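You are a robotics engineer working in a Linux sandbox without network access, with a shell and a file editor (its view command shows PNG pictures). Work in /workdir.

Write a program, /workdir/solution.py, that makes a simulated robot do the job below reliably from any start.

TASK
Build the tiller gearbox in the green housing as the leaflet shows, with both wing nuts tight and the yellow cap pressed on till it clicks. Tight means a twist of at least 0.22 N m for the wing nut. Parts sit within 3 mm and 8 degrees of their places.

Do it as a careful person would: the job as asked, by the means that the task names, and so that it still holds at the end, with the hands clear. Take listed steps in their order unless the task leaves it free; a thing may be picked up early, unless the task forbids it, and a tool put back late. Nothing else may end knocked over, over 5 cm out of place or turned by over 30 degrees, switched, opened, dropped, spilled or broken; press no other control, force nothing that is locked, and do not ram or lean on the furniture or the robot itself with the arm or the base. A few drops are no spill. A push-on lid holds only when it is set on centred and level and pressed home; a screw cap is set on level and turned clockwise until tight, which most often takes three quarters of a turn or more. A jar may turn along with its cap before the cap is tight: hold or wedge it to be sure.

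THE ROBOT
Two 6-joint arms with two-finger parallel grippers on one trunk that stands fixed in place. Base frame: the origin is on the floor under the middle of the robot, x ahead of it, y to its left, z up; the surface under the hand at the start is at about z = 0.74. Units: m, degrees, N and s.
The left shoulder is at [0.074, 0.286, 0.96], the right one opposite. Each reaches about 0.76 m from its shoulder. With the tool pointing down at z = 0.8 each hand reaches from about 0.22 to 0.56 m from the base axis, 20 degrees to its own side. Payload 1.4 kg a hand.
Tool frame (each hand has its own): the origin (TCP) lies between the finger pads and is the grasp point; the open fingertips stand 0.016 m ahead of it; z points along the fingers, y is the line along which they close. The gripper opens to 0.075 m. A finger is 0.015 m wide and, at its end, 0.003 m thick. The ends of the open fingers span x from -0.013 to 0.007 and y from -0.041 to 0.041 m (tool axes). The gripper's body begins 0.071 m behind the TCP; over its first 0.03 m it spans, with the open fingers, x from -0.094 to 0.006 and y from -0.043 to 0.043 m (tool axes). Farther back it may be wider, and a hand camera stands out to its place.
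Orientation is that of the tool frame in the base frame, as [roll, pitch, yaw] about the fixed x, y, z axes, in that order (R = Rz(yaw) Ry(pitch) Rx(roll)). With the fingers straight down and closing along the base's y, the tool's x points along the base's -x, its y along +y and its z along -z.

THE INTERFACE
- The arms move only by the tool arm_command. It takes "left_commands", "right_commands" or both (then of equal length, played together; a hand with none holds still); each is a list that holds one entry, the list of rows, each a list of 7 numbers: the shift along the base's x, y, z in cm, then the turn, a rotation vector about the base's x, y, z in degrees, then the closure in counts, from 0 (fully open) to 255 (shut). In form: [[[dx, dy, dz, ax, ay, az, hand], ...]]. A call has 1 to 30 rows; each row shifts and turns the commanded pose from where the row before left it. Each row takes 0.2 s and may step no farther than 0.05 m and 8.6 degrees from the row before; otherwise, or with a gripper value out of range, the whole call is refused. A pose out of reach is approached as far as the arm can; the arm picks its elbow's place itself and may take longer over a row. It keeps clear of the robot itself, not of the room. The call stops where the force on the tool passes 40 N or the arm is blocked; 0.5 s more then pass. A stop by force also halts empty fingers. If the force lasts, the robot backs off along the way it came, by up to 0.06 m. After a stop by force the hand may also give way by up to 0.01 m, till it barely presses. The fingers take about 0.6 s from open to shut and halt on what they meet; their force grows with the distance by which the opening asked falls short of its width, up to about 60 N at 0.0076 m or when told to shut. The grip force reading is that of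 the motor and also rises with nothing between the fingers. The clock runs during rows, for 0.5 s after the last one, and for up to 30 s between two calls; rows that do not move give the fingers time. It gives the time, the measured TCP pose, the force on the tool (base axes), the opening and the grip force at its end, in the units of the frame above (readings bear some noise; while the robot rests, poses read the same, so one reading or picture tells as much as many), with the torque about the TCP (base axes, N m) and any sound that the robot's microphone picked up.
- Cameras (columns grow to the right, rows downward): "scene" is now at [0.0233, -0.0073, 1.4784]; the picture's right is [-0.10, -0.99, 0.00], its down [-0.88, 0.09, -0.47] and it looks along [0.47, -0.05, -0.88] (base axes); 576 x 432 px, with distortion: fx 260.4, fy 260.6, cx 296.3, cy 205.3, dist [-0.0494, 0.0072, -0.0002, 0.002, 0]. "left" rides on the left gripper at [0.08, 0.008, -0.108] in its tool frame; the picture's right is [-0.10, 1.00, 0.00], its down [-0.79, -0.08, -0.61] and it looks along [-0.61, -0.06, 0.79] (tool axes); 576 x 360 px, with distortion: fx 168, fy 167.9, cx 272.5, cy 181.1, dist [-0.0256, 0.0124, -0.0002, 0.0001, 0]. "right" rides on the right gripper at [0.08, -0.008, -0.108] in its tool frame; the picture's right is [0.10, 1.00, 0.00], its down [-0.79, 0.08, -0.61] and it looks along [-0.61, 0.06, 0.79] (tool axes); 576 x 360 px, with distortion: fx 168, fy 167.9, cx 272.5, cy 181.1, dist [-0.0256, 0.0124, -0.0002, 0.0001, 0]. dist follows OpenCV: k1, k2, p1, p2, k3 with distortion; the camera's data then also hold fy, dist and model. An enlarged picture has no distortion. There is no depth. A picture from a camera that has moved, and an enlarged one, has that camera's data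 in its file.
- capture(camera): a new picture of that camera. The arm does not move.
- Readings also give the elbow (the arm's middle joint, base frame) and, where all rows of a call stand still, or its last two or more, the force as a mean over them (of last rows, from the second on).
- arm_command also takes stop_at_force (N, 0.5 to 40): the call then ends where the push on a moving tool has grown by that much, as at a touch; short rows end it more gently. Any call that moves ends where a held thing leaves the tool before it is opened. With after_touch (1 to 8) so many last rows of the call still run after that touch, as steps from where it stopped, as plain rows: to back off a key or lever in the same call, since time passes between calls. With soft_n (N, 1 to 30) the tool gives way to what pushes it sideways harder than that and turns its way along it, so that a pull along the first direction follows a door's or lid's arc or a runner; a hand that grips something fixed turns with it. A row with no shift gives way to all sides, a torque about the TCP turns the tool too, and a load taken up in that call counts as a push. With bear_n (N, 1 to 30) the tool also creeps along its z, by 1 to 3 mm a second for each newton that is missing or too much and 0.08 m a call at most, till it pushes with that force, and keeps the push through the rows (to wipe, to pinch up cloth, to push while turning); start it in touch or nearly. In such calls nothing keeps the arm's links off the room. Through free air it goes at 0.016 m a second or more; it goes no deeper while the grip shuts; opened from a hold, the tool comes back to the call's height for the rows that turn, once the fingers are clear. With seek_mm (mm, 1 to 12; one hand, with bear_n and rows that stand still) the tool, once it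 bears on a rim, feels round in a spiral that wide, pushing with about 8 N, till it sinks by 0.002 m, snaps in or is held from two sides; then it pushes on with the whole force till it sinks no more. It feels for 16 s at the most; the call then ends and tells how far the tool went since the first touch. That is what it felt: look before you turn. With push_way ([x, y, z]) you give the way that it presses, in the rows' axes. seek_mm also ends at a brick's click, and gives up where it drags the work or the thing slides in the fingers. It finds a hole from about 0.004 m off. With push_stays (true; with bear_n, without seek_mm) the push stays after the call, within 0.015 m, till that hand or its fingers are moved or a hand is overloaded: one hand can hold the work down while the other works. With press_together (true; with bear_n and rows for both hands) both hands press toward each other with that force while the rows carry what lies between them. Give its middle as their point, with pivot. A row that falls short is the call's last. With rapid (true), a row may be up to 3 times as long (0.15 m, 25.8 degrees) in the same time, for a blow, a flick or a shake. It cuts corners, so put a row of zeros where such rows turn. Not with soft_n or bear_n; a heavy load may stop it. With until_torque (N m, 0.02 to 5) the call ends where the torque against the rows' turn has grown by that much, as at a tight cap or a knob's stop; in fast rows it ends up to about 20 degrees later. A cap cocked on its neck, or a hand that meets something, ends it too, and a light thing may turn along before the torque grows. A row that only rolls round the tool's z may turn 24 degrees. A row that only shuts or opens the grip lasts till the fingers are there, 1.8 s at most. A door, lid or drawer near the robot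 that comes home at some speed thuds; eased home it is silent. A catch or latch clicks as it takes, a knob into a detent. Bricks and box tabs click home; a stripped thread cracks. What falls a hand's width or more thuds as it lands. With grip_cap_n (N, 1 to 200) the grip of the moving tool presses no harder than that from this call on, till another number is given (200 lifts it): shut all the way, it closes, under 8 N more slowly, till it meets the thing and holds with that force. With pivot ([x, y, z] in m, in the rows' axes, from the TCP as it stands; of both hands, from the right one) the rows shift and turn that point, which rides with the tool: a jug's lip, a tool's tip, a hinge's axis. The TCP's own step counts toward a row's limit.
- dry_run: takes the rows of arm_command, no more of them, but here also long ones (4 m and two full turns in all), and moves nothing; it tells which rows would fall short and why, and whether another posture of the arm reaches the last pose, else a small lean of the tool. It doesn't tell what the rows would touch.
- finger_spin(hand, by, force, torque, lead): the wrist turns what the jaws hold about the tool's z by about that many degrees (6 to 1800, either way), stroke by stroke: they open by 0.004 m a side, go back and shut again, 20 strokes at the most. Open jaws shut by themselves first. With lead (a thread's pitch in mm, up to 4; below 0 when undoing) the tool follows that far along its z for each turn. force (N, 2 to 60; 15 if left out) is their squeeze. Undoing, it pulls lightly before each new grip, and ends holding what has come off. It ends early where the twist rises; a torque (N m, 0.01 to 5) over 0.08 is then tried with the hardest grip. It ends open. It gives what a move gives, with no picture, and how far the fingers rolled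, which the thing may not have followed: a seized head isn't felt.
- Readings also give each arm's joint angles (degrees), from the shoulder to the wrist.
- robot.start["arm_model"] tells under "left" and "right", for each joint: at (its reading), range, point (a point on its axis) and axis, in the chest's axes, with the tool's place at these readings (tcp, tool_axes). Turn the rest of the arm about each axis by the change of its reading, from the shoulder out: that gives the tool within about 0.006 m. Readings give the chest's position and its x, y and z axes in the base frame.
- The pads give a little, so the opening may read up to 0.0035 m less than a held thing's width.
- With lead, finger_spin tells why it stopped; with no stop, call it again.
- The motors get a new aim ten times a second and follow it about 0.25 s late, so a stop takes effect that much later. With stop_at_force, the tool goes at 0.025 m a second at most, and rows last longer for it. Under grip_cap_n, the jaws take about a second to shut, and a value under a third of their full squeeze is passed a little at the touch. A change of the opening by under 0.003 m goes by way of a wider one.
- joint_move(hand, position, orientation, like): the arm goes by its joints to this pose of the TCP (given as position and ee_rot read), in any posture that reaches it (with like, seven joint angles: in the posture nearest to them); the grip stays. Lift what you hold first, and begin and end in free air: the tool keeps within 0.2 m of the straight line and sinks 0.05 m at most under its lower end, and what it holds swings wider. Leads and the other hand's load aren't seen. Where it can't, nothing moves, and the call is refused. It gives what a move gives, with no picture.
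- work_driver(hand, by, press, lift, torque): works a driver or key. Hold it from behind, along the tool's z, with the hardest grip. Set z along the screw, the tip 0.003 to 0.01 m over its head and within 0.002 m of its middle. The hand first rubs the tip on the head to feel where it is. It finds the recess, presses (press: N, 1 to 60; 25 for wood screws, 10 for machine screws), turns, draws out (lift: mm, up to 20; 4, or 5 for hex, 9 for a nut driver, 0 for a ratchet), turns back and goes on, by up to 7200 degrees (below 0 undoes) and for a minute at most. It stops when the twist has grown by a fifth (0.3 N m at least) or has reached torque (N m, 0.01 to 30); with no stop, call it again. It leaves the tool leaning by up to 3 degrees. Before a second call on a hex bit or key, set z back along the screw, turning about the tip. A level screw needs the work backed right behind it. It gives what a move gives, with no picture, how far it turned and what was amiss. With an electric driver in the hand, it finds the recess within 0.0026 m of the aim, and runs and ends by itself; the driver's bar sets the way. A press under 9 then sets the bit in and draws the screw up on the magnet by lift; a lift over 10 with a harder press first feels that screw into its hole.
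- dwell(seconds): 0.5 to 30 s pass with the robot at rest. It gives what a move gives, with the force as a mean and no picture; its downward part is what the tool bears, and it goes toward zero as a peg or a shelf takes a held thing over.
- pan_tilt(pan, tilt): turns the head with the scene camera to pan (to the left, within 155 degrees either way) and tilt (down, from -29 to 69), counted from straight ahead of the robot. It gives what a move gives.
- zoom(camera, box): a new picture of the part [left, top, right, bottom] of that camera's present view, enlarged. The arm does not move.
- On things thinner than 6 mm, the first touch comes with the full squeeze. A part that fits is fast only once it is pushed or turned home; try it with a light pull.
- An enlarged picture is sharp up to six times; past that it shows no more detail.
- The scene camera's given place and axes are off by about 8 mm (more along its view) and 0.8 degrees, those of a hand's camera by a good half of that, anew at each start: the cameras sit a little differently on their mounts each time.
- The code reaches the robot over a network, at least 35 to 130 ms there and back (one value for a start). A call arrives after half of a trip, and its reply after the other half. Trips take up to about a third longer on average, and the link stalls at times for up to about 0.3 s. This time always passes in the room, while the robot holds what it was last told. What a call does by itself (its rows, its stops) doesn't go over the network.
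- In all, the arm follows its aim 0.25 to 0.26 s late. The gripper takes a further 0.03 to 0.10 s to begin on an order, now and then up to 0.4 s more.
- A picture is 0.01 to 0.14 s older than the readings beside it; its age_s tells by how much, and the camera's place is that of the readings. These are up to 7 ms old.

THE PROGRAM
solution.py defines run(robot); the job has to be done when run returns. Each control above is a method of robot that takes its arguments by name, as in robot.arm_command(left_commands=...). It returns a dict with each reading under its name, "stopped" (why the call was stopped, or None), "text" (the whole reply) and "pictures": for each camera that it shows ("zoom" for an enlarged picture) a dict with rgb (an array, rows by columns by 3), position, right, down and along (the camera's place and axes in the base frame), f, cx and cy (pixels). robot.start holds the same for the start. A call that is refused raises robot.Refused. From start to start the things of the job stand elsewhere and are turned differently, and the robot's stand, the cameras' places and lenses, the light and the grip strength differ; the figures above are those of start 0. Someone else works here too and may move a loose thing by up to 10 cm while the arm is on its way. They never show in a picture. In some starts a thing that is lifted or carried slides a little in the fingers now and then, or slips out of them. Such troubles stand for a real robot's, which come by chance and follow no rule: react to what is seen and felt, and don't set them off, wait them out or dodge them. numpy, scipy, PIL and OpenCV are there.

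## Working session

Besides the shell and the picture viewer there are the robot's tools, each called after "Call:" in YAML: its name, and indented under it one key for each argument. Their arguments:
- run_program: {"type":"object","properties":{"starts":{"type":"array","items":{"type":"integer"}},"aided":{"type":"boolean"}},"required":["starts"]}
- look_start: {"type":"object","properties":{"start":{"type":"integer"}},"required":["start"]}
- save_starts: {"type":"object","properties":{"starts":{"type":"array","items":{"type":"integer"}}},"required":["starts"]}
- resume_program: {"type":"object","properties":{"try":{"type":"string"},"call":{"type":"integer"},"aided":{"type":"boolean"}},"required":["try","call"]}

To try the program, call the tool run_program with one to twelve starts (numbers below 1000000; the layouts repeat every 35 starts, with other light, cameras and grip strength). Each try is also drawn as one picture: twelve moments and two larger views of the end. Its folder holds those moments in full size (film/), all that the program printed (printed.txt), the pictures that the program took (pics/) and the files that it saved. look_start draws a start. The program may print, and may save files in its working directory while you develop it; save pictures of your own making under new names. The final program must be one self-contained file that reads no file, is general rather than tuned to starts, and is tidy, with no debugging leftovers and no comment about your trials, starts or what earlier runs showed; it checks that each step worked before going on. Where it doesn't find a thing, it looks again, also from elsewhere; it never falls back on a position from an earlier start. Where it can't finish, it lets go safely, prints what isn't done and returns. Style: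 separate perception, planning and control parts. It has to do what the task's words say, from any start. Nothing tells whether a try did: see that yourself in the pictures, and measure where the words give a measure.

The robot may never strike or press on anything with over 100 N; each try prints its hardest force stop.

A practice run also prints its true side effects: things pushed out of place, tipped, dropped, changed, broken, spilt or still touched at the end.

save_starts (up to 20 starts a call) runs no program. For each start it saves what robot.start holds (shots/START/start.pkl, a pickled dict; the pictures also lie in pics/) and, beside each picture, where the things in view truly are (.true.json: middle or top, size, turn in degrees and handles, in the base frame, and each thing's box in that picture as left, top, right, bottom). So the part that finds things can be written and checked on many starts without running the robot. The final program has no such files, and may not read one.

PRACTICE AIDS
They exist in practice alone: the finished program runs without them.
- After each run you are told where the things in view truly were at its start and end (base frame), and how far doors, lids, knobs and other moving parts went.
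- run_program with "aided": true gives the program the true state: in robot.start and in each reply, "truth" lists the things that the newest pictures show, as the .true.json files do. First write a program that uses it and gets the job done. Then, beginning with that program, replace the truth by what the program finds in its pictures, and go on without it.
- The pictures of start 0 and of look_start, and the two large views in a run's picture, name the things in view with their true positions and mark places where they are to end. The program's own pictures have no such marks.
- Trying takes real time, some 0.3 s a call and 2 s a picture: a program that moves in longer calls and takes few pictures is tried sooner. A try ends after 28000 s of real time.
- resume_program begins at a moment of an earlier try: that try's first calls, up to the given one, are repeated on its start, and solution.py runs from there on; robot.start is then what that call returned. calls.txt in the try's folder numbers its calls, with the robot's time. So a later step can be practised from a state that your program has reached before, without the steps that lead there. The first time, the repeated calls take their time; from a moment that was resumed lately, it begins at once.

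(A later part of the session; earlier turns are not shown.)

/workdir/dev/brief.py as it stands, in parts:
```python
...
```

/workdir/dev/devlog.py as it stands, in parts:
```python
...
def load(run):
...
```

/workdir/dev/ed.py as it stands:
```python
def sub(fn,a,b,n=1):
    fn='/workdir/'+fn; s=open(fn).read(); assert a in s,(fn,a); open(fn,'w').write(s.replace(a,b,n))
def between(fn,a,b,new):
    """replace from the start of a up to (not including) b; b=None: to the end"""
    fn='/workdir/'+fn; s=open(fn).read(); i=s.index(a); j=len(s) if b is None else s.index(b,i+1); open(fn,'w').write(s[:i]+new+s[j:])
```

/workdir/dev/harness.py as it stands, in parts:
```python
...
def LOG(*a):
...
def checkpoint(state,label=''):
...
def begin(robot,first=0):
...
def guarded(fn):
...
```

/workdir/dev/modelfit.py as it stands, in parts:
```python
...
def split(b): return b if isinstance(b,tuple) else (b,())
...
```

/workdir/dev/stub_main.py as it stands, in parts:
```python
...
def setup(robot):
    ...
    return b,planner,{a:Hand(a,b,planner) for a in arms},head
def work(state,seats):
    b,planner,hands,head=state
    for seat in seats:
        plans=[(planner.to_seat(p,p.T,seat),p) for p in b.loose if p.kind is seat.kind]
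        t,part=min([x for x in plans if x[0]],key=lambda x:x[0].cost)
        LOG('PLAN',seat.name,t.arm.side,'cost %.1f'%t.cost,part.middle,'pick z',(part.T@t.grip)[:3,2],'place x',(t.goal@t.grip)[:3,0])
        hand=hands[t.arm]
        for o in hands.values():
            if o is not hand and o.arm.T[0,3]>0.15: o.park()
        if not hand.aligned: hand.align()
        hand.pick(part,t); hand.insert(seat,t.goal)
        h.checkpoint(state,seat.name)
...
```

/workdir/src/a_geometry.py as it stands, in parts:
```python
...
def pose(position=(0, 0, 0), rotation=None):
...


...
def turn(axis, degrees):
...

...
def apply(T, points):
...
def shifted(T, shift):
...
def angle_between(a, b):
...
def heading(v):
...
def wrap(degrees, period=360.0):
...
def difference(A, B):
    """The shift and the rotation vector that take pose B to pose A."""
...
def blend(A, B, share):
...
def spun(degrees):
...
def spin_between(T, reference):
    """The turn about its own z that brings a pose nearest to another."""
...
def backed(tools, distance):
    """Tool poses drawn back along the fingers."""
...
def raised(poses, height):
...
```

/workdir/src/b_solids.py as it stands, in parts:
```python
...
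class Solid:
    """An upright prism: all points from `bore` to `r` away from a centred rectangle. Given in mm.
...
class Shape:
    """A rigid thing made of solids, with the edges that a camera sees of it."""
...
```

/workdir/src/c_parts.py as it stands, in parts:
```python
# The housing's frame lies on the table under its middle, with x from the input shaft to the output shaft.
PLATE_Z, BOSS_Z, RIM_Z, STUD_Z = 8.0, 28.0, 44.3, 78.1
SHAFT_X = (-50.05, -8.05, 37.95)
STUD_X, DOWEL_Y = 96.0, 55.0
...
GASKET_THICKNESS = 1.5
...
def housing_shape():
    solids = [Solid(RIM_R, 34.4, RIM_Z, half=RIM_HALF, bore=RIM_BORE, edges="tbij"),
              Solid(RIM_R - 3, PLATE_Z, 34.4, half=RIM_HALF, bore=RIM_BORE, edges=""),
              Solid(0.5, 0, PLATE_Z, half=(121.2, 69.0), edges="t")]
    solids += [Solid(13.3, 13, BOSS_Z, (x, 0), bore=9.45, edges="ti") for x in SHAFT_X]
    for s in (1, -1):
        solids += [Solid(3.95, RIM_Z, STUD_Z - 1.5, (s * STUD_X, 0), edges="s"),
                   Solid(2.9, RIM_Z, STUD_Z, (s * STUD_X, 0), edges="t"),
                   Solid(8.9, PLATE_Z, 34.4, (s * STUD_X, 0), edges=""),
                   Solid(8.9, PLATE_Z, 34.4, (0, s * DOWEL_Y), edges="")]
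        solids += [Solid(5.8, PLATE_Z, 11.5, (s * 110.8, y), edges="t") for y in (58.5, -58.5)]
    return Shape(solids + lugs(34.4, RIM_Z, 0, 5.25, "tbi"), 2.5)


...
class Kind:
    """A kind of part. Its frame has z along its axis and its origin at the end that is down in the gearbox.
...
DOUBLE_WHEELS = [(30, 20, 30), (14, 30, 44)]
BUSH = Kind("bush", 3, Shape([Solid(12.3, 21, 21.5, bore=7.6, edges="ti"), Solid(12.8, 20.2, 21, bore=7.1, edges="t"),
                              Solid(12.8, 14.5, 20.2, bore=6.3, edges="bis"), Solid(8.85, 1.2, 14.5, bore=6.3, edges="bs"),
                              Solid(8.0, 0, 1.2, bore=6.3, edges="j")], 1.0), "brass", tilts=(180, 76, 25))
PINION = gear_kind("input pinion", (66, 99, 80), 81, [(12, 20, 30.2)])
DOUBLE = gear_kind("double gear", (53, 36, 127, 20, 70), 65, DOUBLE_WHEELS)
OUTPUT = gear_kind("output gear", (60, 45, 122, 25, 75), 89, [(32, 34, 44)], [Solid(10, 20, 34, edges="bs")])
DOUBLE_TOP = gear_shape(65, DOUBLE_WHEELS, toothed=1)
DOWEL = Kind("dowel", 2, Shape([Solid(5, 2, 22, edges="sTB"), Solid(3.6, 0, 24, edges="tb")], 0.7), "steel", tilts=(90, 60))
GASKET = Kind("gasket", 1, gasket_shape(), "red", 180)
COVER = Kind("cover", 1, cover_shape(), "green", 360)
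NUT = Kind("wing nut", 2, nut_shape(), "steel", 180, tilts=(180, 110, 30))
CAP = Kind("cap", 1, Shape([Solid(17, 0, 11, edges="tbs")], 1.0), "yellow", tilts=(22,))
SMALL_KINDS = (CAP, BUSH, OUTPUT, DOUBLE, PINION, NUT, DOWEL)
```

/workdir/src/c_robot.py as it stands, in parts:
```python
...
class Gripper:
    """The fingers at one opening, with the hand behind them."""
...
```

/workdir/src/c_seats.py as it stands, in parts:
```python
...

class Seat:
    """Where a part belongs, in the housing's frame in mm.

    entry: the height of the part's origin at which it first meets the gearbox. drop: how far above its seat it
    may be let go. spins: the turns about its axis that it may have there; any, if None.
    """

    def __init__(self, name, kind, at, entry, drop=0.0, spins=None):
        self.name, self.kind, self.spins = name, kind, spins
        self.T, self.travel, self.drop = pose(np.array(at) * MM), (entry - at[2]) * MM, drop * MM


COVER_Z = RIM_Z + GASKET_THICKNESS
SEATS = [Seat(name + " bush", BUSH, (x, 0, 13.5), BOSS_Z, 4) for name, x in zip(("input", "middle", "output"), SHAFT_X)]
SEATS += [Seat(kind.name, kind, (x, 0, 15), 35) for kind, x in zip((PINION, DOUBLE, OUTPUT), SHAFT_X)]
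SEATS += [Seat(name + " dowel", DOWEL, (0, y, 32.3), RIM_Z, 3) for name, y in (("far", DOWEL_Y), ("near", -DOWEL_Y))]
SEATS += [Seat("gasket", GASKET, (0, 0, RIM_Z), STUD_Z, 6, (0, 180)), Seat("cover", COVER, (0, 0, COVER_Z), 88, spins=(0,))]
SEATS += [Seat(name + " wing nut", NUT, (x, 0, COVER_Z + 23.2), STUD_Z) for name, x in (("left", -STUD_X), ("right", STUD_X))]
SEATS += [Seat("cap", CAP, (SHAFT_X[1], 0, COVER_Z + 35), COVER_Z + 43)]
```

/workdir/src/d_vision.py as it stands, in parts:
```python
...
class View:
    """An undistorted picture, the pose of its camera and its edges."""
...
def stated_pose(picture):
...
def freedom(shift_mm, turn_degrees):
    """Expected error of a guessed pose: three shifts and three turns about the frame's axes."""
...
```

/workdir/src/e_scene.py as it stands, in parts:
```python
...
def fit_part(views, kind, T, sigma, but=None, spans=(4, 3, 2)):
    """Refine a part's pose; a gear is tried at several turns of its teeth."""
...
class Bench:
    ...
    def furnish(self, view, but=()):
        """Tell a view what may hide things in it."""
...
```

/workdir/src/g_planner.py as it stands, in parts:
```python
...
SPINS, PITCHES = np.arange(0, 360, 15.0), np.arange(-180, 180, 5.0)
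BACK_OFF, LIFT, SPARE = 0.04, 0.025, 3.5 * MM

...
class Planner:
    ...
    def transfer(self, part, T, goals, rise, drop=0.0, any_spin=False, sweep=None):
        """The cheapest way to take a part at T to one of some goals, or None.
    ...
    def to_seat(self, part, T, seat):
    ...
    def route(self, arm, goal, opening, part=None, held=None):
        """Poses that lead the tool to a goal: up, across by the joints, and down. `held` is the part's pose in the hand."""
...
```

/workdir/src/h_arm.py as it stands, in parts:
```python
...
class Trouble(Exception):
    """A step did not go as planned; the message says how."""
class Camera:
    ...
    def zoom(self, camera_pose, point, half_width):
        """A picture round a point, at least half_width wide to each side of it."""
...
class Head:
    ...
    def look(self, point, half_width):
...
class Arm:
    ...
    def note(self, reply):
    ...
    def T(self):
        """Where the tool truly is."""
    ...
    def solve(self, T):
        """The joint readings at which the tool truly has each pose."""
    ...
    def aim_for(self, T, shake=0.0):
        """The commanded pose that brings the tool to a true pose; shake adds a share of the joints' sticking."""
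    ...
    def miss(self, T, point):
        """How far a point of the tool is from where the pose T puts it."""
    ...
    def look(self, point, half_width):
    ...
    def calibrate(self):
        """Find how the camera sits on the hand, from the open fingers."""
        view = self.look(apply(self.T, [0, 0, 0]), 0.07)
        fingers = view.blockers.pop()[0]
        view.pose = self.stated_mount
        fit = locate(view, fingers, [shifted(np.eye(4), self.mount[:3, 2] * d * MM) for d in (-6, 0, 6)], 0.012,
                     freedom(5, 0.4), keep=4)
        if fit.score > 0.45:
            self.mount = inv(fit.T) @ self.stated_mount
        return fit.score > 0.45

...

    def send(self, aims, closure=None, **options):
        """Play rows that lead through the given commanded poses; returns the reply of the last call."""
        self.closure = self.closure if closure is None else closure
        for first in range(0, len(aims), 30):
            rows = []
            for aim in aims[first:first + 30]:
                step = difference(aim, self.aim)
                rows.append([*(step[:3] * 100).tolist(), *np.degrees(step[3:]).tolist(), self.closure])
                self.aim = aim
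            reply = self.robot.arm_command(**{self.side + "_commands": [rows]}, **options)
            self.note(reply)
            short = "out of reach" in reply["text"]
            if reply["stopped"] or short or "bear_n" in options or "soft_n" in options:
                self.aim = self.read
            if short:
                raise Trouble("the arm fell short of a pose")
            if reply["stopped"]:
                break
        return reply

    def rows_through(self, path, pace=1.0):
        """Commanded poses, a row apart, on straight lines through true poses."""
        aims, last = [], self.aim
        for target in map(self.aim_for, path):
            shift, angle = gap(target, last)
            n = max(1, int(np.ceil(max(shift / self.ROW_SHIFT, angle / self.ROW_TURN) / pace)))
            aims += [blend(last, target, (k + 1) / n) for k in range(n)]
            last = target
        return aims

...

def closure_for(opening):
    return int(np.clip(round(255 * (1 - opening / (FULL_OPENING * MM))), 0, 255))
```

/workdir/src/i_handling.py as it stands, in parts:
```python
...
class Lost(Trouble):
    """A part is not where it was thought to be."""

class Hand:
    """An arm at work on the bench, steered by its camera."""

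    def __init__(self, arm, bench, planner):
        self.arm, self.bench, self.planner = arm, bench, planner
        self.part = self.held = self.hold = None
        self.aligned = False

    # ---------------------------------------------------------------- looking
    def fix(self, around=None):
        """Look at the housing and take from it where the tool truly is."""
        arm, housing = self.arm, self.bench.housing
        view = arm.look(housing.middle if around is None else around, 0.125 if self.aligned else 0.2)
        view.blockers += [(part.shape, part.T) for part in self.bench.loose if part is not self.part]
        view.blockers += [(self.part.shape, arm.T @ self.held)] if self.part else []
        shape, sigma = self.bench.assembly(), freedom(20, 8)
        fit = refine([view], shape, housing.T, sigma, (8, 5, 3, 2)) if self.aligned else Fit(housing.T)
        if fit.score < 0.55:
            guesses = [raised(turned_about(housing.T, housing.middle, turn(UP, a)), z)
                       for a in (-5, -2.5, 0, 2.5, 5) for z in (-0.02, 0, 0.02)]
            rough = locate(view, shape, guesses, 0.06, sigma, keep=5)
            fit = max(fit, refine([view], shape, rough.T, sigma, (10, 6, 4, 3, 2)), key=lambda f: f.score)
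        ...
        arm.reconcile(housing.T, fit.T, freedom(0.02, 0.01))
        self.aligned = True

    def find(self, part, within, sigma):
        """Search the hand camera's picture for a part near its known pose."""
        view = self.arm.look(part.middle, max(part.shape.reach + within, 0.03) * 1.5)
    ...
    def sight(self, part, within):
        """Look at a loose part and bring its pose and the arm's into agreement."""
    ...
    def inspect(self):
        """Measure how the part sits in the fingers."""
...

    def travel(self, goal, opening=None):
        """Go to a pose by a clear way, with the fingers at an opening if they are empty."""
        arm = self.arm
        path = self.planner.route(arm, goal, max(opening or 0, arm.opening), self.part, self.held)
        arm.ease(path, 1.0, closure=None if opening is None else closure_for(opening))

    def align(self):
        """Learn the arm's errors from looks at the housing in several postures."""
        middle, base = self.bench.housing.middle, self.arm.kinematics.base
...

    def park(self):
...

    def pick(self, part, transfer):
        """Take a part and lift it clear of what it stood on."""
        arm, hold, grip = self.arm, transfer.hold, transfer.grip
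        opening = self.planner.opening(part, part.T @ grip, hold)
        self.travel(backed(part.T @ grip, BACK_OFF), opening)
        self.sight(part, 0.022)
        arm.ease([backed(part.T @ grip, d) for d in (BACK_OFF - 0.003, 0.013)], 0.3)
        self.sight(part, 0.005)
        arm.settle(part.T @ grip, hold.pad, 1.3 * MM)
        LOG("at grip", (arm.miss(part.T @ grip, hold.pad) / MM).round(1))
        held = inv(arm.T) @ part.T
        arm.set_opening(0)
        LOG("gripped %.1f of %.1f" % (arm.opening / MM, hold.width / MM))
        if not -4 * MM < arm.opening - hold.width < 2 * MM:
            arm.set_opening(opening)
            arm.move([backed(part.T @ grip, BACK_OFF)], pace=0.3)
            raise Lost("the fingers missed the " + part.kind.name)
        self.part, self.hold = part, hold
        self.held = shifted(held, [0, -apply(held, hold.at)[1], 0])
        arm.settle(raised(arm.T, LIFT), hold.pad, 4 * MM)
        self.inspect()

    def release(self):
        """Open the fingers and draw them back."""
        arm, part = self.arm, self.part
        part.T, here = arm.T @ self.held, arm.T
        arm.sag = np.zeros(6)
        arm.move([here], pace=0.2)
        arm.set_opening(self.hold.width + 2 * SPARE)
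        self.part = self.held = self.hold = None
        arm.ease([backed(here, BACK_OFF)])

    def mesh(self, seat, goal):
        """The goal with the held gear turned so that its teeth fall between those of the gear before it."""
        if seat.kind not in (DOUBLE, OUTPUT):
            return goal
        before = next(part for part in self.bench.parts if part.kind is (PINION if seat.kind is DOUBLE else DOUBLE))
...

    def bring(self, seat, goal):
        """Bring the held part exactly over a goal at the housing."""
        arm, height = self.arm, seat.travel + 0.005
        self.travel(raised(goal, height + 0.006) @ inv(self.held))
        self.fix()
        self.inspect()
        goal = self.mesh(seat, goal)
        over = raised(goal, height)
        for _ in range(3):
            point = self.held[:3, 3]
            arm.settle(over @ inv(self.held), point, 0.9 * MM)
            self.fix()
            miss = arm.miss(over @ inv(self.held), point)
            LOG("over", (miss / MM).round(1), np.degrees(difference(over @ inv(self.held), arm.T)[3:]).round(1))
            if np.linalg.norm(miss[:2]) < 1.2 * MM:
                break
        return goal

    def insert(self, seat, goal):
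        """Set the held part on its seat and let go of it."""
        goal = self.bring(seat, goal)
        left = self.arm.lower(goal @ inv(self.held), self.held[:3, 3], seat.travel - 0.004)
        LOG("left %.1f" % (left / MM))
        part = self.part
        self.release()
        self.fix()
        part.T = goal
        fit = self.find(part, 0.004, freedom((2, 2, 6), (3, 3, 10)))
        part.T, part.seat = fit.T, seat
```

View /workdir/view/a.png

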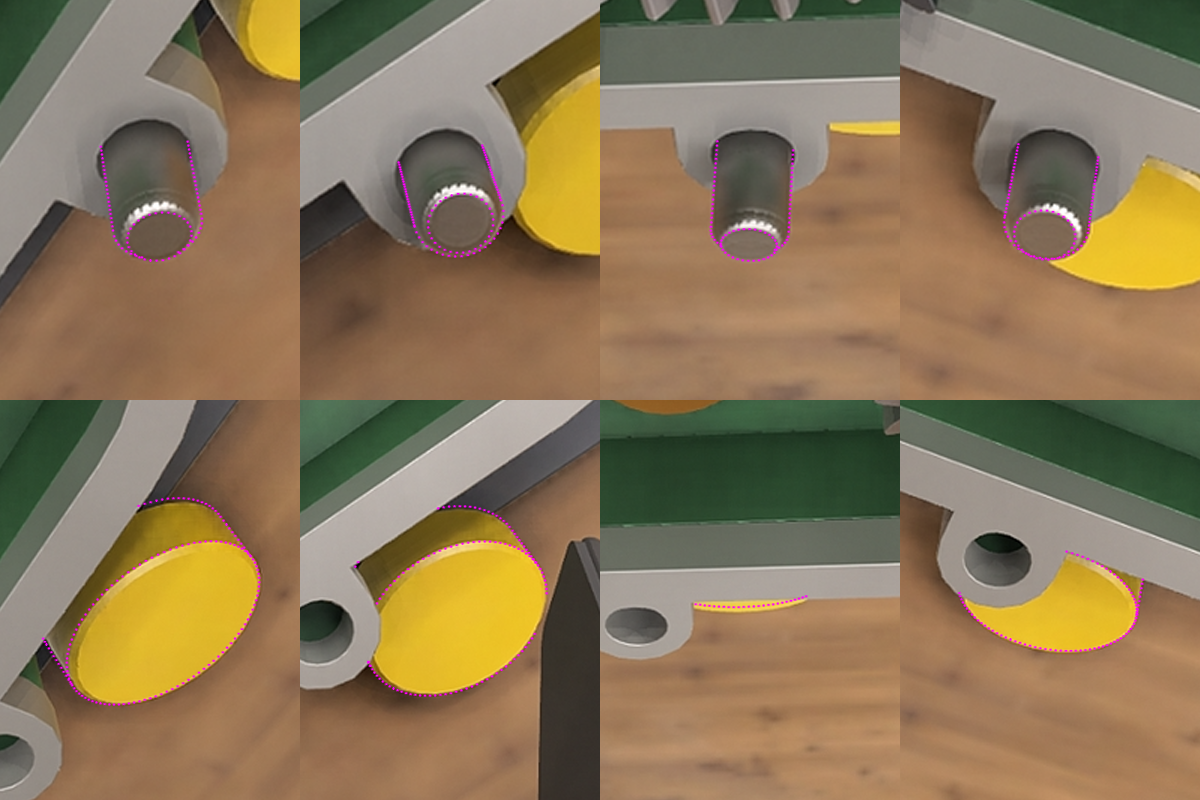

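```bash
cd /workdir; cat > dev/times.py <<'E'
import sys,glob,numpy as np
sys.path.insert(0,'/workdir/dev')
from devlog import load
L=load(sorted(glob.glob(f'/workdir/runs/{sys.argv[1]}*'))[0]); d={}
for e in L[1:]: d.setdefault(e[1],[]).append(e[4])
print({k:(len(v),round(sum(v))) for k,v in d.items()})
A=[(len(next(v for k,v in e[2].items() if 'commands' in k)[0]),e[4]) for e in L if e[1]=='arm_command']; A=np.array(A)
print('rows',A[:,0].sum(),'fit per row, per call',np.polyfit(A[:,0],A[:,1],1).round(3))
E
python3 dev/times.py 012; python3 dev/times.py 009; tail -1 runs/012_start0/out.txt; uptime
```

```text
{'arm_command': (202, 531), 'zoom': (99, 124), 'pan_tilt': (1, 1), 'capture': (2, 2)}
rows 1812.0 fit per row, per call [0.176 1.054]
{'arm_command': (107, 97), 'zoom': (45, 40), 'pan_tilt': (1, 0), 'capture': (2, 2)}
rows 425.0 fit per row, per call [0.087 0.56 ]
 304  767s CHECKPOINT 304 cover
 20:40:21 up  2:02,  0 users,  load average: 0.12, 0.08, 0.11
```

```bash
cd /workdir; python3 - <<'E'
import sys; sys.path.insert(0,'/workdir/dev')
from ed import *
between('src/c_parts.py','BUSH = Kind','PINION =','''BUSH = Kind("bush", 3, Shape([Solid(12.48, 21, 21.5, bore=7.5, edges="ti"), Solid(12.9, 20.3, 21, bore=7, edges="t"),
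                              Solid(12.88, 13.9, 20.3, bore=6.32, edges="bis"), Solid(8.9, 1.2, 13.9, bore=6.32, edges="bs"),
                              Solid(8.0, 0.1, 1.2, bore=6.4, edges="j")], 1.0), "brass", tilts=(180, 76, 25))
''')
sub('src/c_parts.py','Shape([Solid(17, 0, 11, edges="tbs")], 1.0)','Shape([Solid(16.9, 0.3, 10.5, edges="tbs"), Solid(16.2, 10.5, 11.2, edges="t")], 1.0)')
sub('src/c_parts.py','Solid(5, 2, 22, edges="sTB"), Solid(3.6, 0, 24, edges="tb")','Solid(4.97, 2, 22, edges="sTB"), Solid(3.58, 0.1, 23.9, edges="tb")')
sub('src/c_parts.py','Solid(13.3, 13, BOSS_Z, (x, 0), bore=9.45, edges="ti")','Solid(13.45, 13, BOSS_Z, (x, 0), bore=9.45, edges="ti")')
sub('src/c_parts.py','Solid(5.8, PLATE_Z, 11.5, (s * 110.8, y), edges="t") for y in (58.5, -58.5)','Solid(5.4, PLATE_Z, 12, (s * 111, y), edges="t") for y in (59, -59)')
sub('src/c_parts.py','8.0, 28.0, 44.3, 78.1','7.9, 27.9, 44.2, 77.9')
between('src/c_seats.py','class Seat',None,'''class Seat:
    """Where a part belongs, in the housing's frame in mm.

    entry: the height of the part's origin at which it first meets the gearbox. drop: how far above its seat it
    may be let go. spins: the turns about its axis that it may have there; any, if None.
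    """

    def __init__(self, name, kind, at, entry, drop, spins=None):
        self.name, self.kind, self.spins = name, kind, spins
        self.T, self.travel, self.drop = pose(np.array(at) * MM), (entry - at[2]) * MM, drop * MM


COVER_Z = RIM_Z + GASKET_THICKNESS
SEATS = [Seat(name + " bush", BUSH, (x, 0, 15.3), 28.5, 4) for name, x in zip(("input", "middle", "output"), SHAFT_X)]
SEATS += [Seat(kind.name, kind, (x, 0, 17.3), 37, 2.5) for kind, x in zip((PINION, DOUBLE, OUTPUT), SHAFT_X)]
SEATS += [Seat(name + " dowel", DOWEL, (0, y, 34.5), RIM_Z, 3.5) for name, y in (("far", DOWEL_Y), ("near", -DOWEL_Y))]
SEATS += [Seat("gasket", GASKET, (0, 0, RIM_Z), STUD_Z, 6, (0, 180)), Seat("cover", COVER, (0, 0, COVER_Z), 88, 2.5, (0,))]
SEATS += [Seat(name + " wing nut", NUT, (x, 0, COVER_Z + 23.2), STUD_Z, 0) for name, x in (("left", -STUD_X), ("right", STUD_X))]
SEATS += [Seat("cap", CAP, (SHAFT_X[1], 0, COVER_Z + 35), COVER_Z + 43, 0)]
''')
f='src/h_arm.py'
sub(f,'''        view = self.look(apply(self.T, [0, 0, 0]), 0.07)
        fingers = view.blockers.pop()[0]
        view.pose = self.stated_mount
''','''        self.note(self.robot.dwell(seconds=0.5))
        picture = self.camera.zoom(self.mount, np.zeros(3), 0.07)
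        self.mount = self.stated_mount = inv(self.read) @ stated_pose(picture)
        view, fingers = View(picture, self.mount), Gripper(self.opening)
''')
between(f,'    def send','    def rows_through','''    def send(self, steps, **options):
        """Play a row for each commanded pose; a number among them is a row that sets the fingers to that opening."""
        for first in range(0, len(steps), 30):
            rows = []
            for step in steps[first:first + 30]:
                if np.ndim(step) == 0:
                    self.closure, step = closure_for(step), self.aim
                change = difference(step, self.aim)
                rows.append([*(change[:3] * 100).tolist(), *np.degrees(change[3:]).tolist(), self.closure])
                self.aim = step
            reply = self.robot.arm_command(**{self.side + "_commands": [rows]}, **options)
            self.note(reply)
            short = "out of reach" in reply["text"]
            if reply["stopped"] or short or "bear_n" in options:
                self.aim = self.read
            if short:
                raise Trouble("the arm fell short of a pose")
            if reply["stopped"]:
                break
        return reply

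''')
between(f,'    def rows_through','def closure_for','''    def rows_through(self, path, pace=1.0, start=None):
        """Commanded poses, a row apart, on straight lines through true poses."""
        aims, last = [], self.aim if start is None else start
        for target in map(self.aim_for, path):
            shift, angle = gap(target, last)
            n = max(1, int(np.ceil(max(shift / self.ROW_SHIFT, angle / self.ROW_TURN) / pace)))
            aims += [blend(last, target, (k + 1) / n) for k in range(n)]
            last = target
        return aims

    def follow(self, steps, **options):
        """Play rows that nothing should stop."""
        reply = self.send(steps, **options)
        if reply["stopped"]:
            raise Trouble("the arm was stopped: " + str(reply["stopped"]))

    def move(self, path, pace=1.0):
        """Go through true poses in free air."""
        self.follow(self.rows_through(path, pace))

    def learn(self, T, share):
        """Take a share of what is missing to the pose T for the joints' sag."""
        self.sag += share * np.nan_to_num(self.solve(T) - self.solve(self.T)).clip(-0.04, 0.04)

    def settle(self, path, point, within, pace=0.25):
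        """Move, and end with a fading shake that frees the joints from their friction, until a point is in place."""
        for _ in range(3):
            self.follow(self.rows_through(path, pace) + [self.aim_for(path[-1], shake) for shake in self.FADING])
            path = path[-1:]
            self.learn(path[0], 0.75)
            LOG("settle", (self.miss(path[0], point) / MM).round(1))
            if np.linalg.norm(self.miss(path[0], point) * [1, 1, 0.5]) < within:
                break

    def lower(self, T, point, until=0.0, most_lag=4 * MM):
        """Go straight down to `until` above the pose T, or till something bears the tool; returns the height left."""
        left = level = -self.miss(T, point)[2]
        while left - level < most_lag and left > until:
            self.follow([self.aim_for(raised(T, level - 7 * MM * min(k / 4, 1)), shake)
                         for k, shake in enumerate((1.0, -1.0, 1.0, -0.8, 0.4, 0), 1)])
            level, left = level - 7 * MM, -self.miss(T, point)[2]
            if left - level < 2 * MM:
                self.learn(raised(T, left), 0.3)
            LOG("lower", "left %.1f level %.1f" % (left / MM, level / MM), (self.miss(T, point)[:2] / MM).round(1), self.force)
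        return left


''')
sub('src/g_planner.py','0.04, 0.025, 3.5 * MM','0.035, 0.03, 3.5 * MM')
f='src/i_handling.py'
sub(f,'''        self.aligned = True
''','''        self.aligned = True
        view.pose, view.blockers = arm.T @ arm.mount, [(Gripper(arm.opening), arm.T)]
        return view
''')
between(f,'    def travel','    def align','''    def travel(self, goal, opening=None):
        """Go to a pose by a clear way, with the fingers at an opening if they are empty."""
        arm = self.arm
        path = self.planner.route(arm, goal, max(opening or 0, arm.opening), self.part, self.held)
        arm.closure = arm.closure if opening is None else closure_for(opening)
        arm.move(path + [goal])

''')
between(f,'    def pick','    def mesh','''    def pick(self, part, transfer):
        """Take a part and lift it clear of what it stood on."""
        arm, hold, grip = self.arm, transfer.hold, transfer.grip
        opening = self.planner.opening(part, part.T @ grip, hold)
        self.travel(backed(part.T @ grip, BACK_OFF), opening)
        self.sight(part, 0.02)
        if np.linalg.norm(arm.miss(backed(part.T @ grip, BACK_OFF), hold.pad)) > 7 * MM:
            arm.move([backed(part.T @ grip, BACK_OFF - 0.008)], 0.3)
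            self.sight(part, 0.005)
        arm.settle([backed(part.T @ grip, d) for d in (0.022, 0)], hold.pad, 1.3 * MM)
        held = inv(arm.T) @ part.T
        arm.follow([0])
        LOG("gripped %.1f of %.1f" % (arm.opening / MM, hold.width / MM))
        if not -4 * MM < arm.opening - hold.width < 2 * MM:
            arm.follow([opening] + arm.rows_through([backed(part.T @ grip, BACK_OFF)], 0.3))
            raise Lost("the fingers missed the " + part.kind.name)
        self.part, self.hold = part, hold
        self.held = shifted(held, [0, -apply(held, hold.at)[1], 0])
        up = raised(arm.T, LIFT)
        for _ in range(2):
            arm.move([up], 0.2)
            arm.learn(up, 0.6)
            if arm.miss(up, hold.pad)[2] < 6 * MM:
                break
        self.inspect()

    def release(self):
        """Open the fingers and draw them back."""
        arm, here = self.arm, self.arm.T
        self.part.T, opening = here @ self.held, self.hold.width + 2 * SPARE
        self.part = self.held = self.hold = None
        arm.sag = np.zeros(6)
        eased = arm.rows_through([here], 0.3)
        arm.follow(eased + [opening] + arm.rows_through([backed(here, BACK_OFF)] * 2, 0.25, eased[-1]))

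''')
between(f,'    def bring',None,'''    def bring(self, seat, goal):
        """Bring the held part over its seat; returns the goal, turned as the part needs it."""
        arm = self.arm
        self.travel(raised(goal, seat.travel + 0.011) @ inv(self.held))
        self.fix()
        self.inspect()
        return self.mesh(seat, goal)

    def feel_in(self, seat, goal, until):
        """Lower the held part to `until` above its goal. Where it is held up, lift it and try a little aside."""
        arm, level, taps = self.arm, seat.travel, 0
        toward = heading(apply(arm.T @ self.held, [0, 0, 0]) - apply(arm.T, arm.mount[:3, 3]))
        for _ in range(16):
            reach, angle, spin = TAPS[taps % len(TAPS)]
            if seat.kind in (DOUBLE, OUTPUT) and level < 0.013:
                reach, spin = 0, wrap(taps * 0.382, 1) * seat.kind.period
            elif not seat.spins:
                spin = 0
            tool = shifted(goal, turn(UP, toward + angle) @ [reach * MM, 0, 0]) @ spun(spin) @ inv(self.held)
            arm.settle([raised(tool, level + 3.5 * MM)], self.held[:3, 3], 0.9 * MM)
            if taps == 0 or taps == 1:
                self.fix()
            left = arm.lower(tool, self.held[:3, 3], min(until, 0.8 * MM))
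            if left < until:
                return
            level, taps = left, 1 if left < level - 4 * MM and taps else taps + 1
            LOG("held up at %.1f" % (left / MM))
        raise Trouble("the " + seat.name + " does not go in")

    def check(self, part, seat, goal):
        """See whether a part that was let go sits on its seat."""
        view = self.bench.furnish(self.fix(apply(goal, part.shape.middle)), [part])
        fit = fit_part([view], part.kind, goal, freedom((0.7, 0.7, 4), (2, 2, 6)), spans=(6, 4, 3, 2))
        off = difference(fit.T, goal)
        LOG("check %.2f" % fit.score, fit.count, (off * [1e3, 1e3, 1e3, 57, 57, 57]).round(1))
        if fit.score < 0.4 or np.linalg.norm(off[:2]) > 2.5 * MM or off[2] > 2 * MM or angle_between(fit.T[:3, 2], UP) > 6:
            raise Trouble("the " + seat.name + " is not on its seat")
        part.T, part.seat = fit.T, seat

    def insert(self, seat, goal):
        """Set the held part on its seat and let go of it."""
        part, goal = self.part, self.bring(seat, goal)
        self.feel_in(seat, goal, seat.drop)
        self.release()
        self.check(part, seat, goal)
''')
sub(f,'class Hand:','''# Where to try a part that is held up: mm aside, the direction from the camera's line of sight, degrees of turn.
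TAPS = [(0, 0, 0), (0, 0, 0), (1.3, 0, 0), (1.3, 180, 0), (1.2, 90, 0.6), (1.2, 270, -0.6), (2.3, 0, 0), (2.3, 180, 0),
        (1.2, 90, -0.6), (1.2, 270, 0.6), (2.2, 50, 0), (2.2, 230, 0), (2.2, 130, 0), (2.2, 310, 0)]


class Hand:''')
between('solution.py','def work',None,'''def begin(state,seat,part=None):
    b,planner,hands,head=state
    plans=[(planner.to_seat(p,p.T,seat),p) for p in b.loose if p.kind is seat.kind]
    t,part=min([x for x in plans if x[0]],key=lambda x:x[0].cost)
    LOG('PLAN',seat.name,t.arm.side,'cost %.1f'%t.cost,part.middle,'pick z',(part.T@t.grip)[:3,2],'place x',(t.goal@t.grip)[:3,0])
    hand=hands[t.arm]
    for o in hands.values():
        if o is not hand and o.arm.T[0,3]>0.15: o.park()
    if not hand.aligned: hand.align()
    hand.pick(part,t); return hand,part,t
def nut(state,seat):
    hand,part,t=begin(state,seat); arm=hand.arm; robot=arm.robot
    goal=hand.bring(seat,t.goal); held=hand.held; P=held[:3,3]
    arm.settle([raised(goal,seat.travel+0.0035)@inv(held)],P,0.7*MM); hand.fix()
    left=arm.lower(goal@inv(held),P)
    def say(s,r): LOG(s,'z %.1f'%(-arm.miss(goal@inv(held),P)[2]/MM),(arm.miss(goal@inv(held),P)[:2]/MM).round(1),'spin %.0f'%spin_between(goal,arm.T@held),'w %.1f'%(arm.opening/MM),arm.force,arm.torque,r['stopped'],[l for l in r['text'].split('\\n') if 'sound' in l or 'hear' in l])
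    for k in range(18):
        poses=[raised(goal,left-0.004)@spun(-a)@inv(held) for a in np.linspace(0,180,24 if k==0 else 10)[1:]]
        r=arm.send([arm.aim_for(T) for T in poses],until_torque=0.4,**(dict(rapid=True) if k else {})); say('turn',r)
        left=-arm.miss(goal@inv(held),P)[2]
        if r['stopped']:
            for tq in (0.3,0.4):
                here=arm.T@held
                r=arm.send([arm.aim_for(here@spun(-a)@inv(held)) for a in np.linspace(0,40,14)[1:]],until_torque=tq); say('more',r)
            break
        poses=[raised(goal,left)@spun(-a)@inv(held) for a in np.linspace(180,0,9)]
        arm.follow([arm.aim_for(poses[0]),0.052]+[arm.aim_for(T) for T in poses[1:]+poses[-1:]],rapid=True)
        part.T=raised(goal,left); hand.part=None
        f=hand.find(part,0.004,freedom((1,1,3),(3,3,15))); hand.part=part
        r=arm.send([0]); say('grip',r)
    hand.release(); part.T=raised(goal,left); part.seat=seat; hand.fix()
def run(robot):
    robot=h.begin(robot)
    def go():
        state=setup(robot); h.checkpoint(state)
        hand,part,t=begin(state,SEATS[8]); hand.insert(SEATS[8],t.goal)
        hand,part,t=begin(state,SEATS[9]); hand.insert(SEATS[9],t.goal); h.checkpoint(state)
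        nut(state,SEATS[10]); h.checkpoint(state)
    h.guarded(go)
''')
E
python3 -c "
import sys; sys.path.insert(0,'dev'); import harness"
```

```text
Traceback (most recent call last):
  File "<stdin>", line 214, in <module>
  File "/workdir/dev/ed.py", line 5, in between
    fn='/workdir/'+fn; s=open(fn).read(); i=s.index(a); j=len(s) if b is None else s.index(b,i+1); open(fn,'w').write(s[:i]+new+s[j:])
                                            ~~~~~~~^^^
ValueError: substring not found
```

Call:
run_program:
  starts: [3]
  aided: true

```text
start 3: the program ran to its end; ended at 0 s after 0 calls; force stops 0; side effects: none; picture: runs/015_start3/film.png
truly, at the start (base frame, m): flanged bush middle [0.577, -0.163, 0.751], turned 148.0 degrees; flanged bush middle [0.42, -0.213, 0.76], turned -21.0 degrees; flanged bush middle [0.238, 0.105, 0.751], turned -171.0 degrees; input pinion middle [0.273, -0.276, 0.789], turned 74.0 degrees; double gear middle [0.562, 0.056, 0.772], turned -11.0 degrees; output gear middle [0.325, -0.099, 0.784], turned 46.0 degrees; dowel pin middle [0.227, 0.029, 0.752], turned 83.0 degrees; dowel pin middle [0.208, -0.032, 0.752], turned 30.0 degrees; red housing gasket middle [0.3, 0.33, 0.758], turned -90.0 degrees; gear cover middle [0.493, 0.335, 0.761], turned -106.0 degrees; wing nut middle [0.285, 0.033, 0.749], turned -97.0 degrees; wing nut middle [0.287, 0.127, 0.749], turned 48.0 degrees; yellow blanking cap middle [0.646, -0.269, 0.745], turned -89.0 degrees; gearbox leaflet middle [0.733, 0.053, 0.873], turned -86.0 degrees
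truly, at the end (base frame, m): flanged bush middle [0.577, -0.163, 0.751], turned 148.0 degrees; flanged bush middle [0.42, -0.213, 0.76], turned -21.0 degrees; flanged bush middle [0.238, 0.105, 0.751], turned -171.0 degrees; input pinion middle [0.273, -0.276, 0.789], turned 74.0 degrees; double gear middle [0.562, 0.056, 0.772], turned -11.0 degrees; output gear middle [0.325, -0.099, 0.784], turned 46.0 degrees; dowel pin middle [0.227, 0.029, 0.752], turned 83.0 degrees; dowel pin middle [0.208, -0.032, 0.752], turned 30.0 degrees; red housing gasket middle [0.3, 0.33, 0.758], turned -90.0 degrees; gear cover middle [0.493, 0.335, 0.761], turned -106.0 degrees; wing nut middle [0.285, 0.033, 0.749], turned -97.0 degrees; wing nut middle [0.287, 0.127, 0.749], turned 48.0 degrees; yellow blanking cap middle [0.646, -0.269, 0.745], turned -89.0 degrees; gearbox leaflet middle [0.733, 0.053, 0.873], turned -86.0 degrees
Traceback (most recent call last):
  File "/workdir/dev/harness.py", line 63, in guarded
    try: fn()
         ~~^^
  File "solution.py", line 14, in go
    arm.ease([raised(arm.T,0.05)])
    ^^^^^^^^
AttributeError: 'Arm' object has no attribute 'ease'
```

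```bash
cd /workdir; python3 dev/brief.py 015
```

```text
0 Traceback (most recent call last):
  File "/workdir/dev/harness.py", line 63, in guarded
    try: fn()
         ~~^^
  File "solution.py", line 14, in go
    arm.ease([raised(arm.T,0.05)])
    ^^^^^^^^
AttributeError: 'Arm' object has no attribute 'ease'
```

```bash
cd /workdir && ls -la . src dev && wc -l src/*
```

```text
.:
total 52
drwxr-xr-x 11 agent agent 4096 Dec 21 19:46 .
drwxr-xr-x 22 root  root  4096 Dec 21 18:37 ..
drwx------  3 agent agent 4096 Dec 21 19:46 .config
drwxr-xr-x  3 agent agent 4096 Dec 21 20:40 dev
drwxr-xr-x  2 agent agent 4096 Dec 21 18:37 pics
drwxr-xr-x 34 agent agent 4096 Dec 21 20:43 runs
drwxr-xr-x 22 agent agent 4096 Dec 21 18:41 shots
-rw-r--r--  1 agent agent 1288 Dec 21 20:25 solution.py
drwxr-xr-x  2 agent agent 4096 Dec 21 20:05 src
drwxr-xr-x  3 agent agent 4096 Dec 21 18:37 start0
drwxr-xr-x  2 agent agent 4096 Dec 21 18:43 tools
drwxr-xr-x  2 agent agent 4096 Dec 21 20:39 view

dev:
total 108
drwxr-xr-x  3 agent agent 4096 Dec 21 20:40 .
drwxr-xr-x 11 agent agent 4096 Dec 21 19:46 ..
drwxr-xr-x  2 agent agent 4096 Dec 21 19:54 __pycache__
-rw-r--r--  1 agent agent  767 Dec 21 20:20 brief.py
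-rw-r--r--  1 agent agent 1252 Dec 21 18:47 devlog.py
-rw-r--r--  1 agent agent  364 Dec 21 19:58 ed.py
-rw-r--r--  1 agent agent 1850 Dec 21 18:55 fit_housing.py
-rw-r--r--  1 agent agent 3365 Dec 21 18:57 fit_parts.py
-rw-r--r--  1 agent agent 3367 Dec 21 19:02 fit_parts2.py
-rw-r--r--  1 agent agent 2748 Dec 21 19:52 harness.py
-rw-r--r--  1 agent agent 3820 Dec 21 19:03 modelfit.py
-rw-r--r--  1 agent agent 6419 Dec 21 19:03 old_b_solids.py
-rw-r--r--  1 agent agent 3498 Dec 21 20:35 rimfit.py
-rw-r--r--  1 agent agent 1479 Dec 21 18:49 simple.py
-rw-r--r--  1 agent agent 2495 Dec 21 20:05 stub_main.py
-rw-r--r--  1 agent agent 1167 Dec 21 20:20 stub_multi.py
-rw-r--r--  1 agent agent 2396 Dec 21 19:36 survey_data.py
-rw-r--r--  1 agent agent  278 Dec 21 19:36 t1.py
-rw-r--r--  1 agent agent  709 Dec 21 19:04 t2.py
-rw-r--r--  1 agent agent 1565 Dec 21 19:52 t3.py
-rw-r--r--  1 agent agent  959 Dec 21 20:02 t4.py
-rw-r--r--  1 agent agent 1173 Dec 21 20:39 t5.py
-rw-r--r--  1 agent agent  656 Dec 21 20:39 t6.py
-rw-r--r--  1 agent agent  467 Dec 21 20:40 times.py
-rw-r--r--  1 agent agent  529 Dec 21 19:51 truthbench.py
-rw-r--r--  1 agent agent 1997 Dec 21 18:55 vis.py

src:
total 104
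drwxr-xr-x  2 agent agent  4096 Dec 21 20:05 .
drwxr-xr-x 11 agent agent  4096 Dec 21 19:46 ..
-rw-r--r--  1 agent agent  3572 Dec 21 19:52 a_geometry.py
-rw-r--r--  1 agent agent  9240 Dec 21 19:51 b_solids.py
-rw-r--r--  1 agent agent  6642 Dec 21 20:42 c_parts.py
-rw-r--r--  1 agent agent  3429 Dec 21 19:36 c_robot.py
-rw-r--r--  1 agent agent  2777 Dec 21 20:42 c_seats.py
-rw-r--r--  1 agent agent 11804 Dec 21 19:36 d_vision.py
-rw-r--r--  1 agent agent 10666 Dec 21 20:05 e_scene.py
-rw-r--r--  1 agent agent  4343 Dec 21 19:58 f_kinematics.py
-rw-r--r--  1 agent agent  7231 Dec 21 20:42 g_planner.py
-rw-r--r--  1 agent agent 10437 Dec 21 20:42 h_arm.py
-rw-r--r--  1 agent agent 10532 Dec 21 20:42 i_handling.py
  133 src/a_geometry.py
  173 src/b_solids.py
  129 src/c_parts.py
   61 src/c_robot.py
   57 src/c_seats.py
  228 src/d_vision.py
  207 src/e_scene.py
   85 src/f_kinematics.py
  140 src/g_planner.py
  218 src/h_arm.py
  193 src/i_handling.py
 1624 total
```

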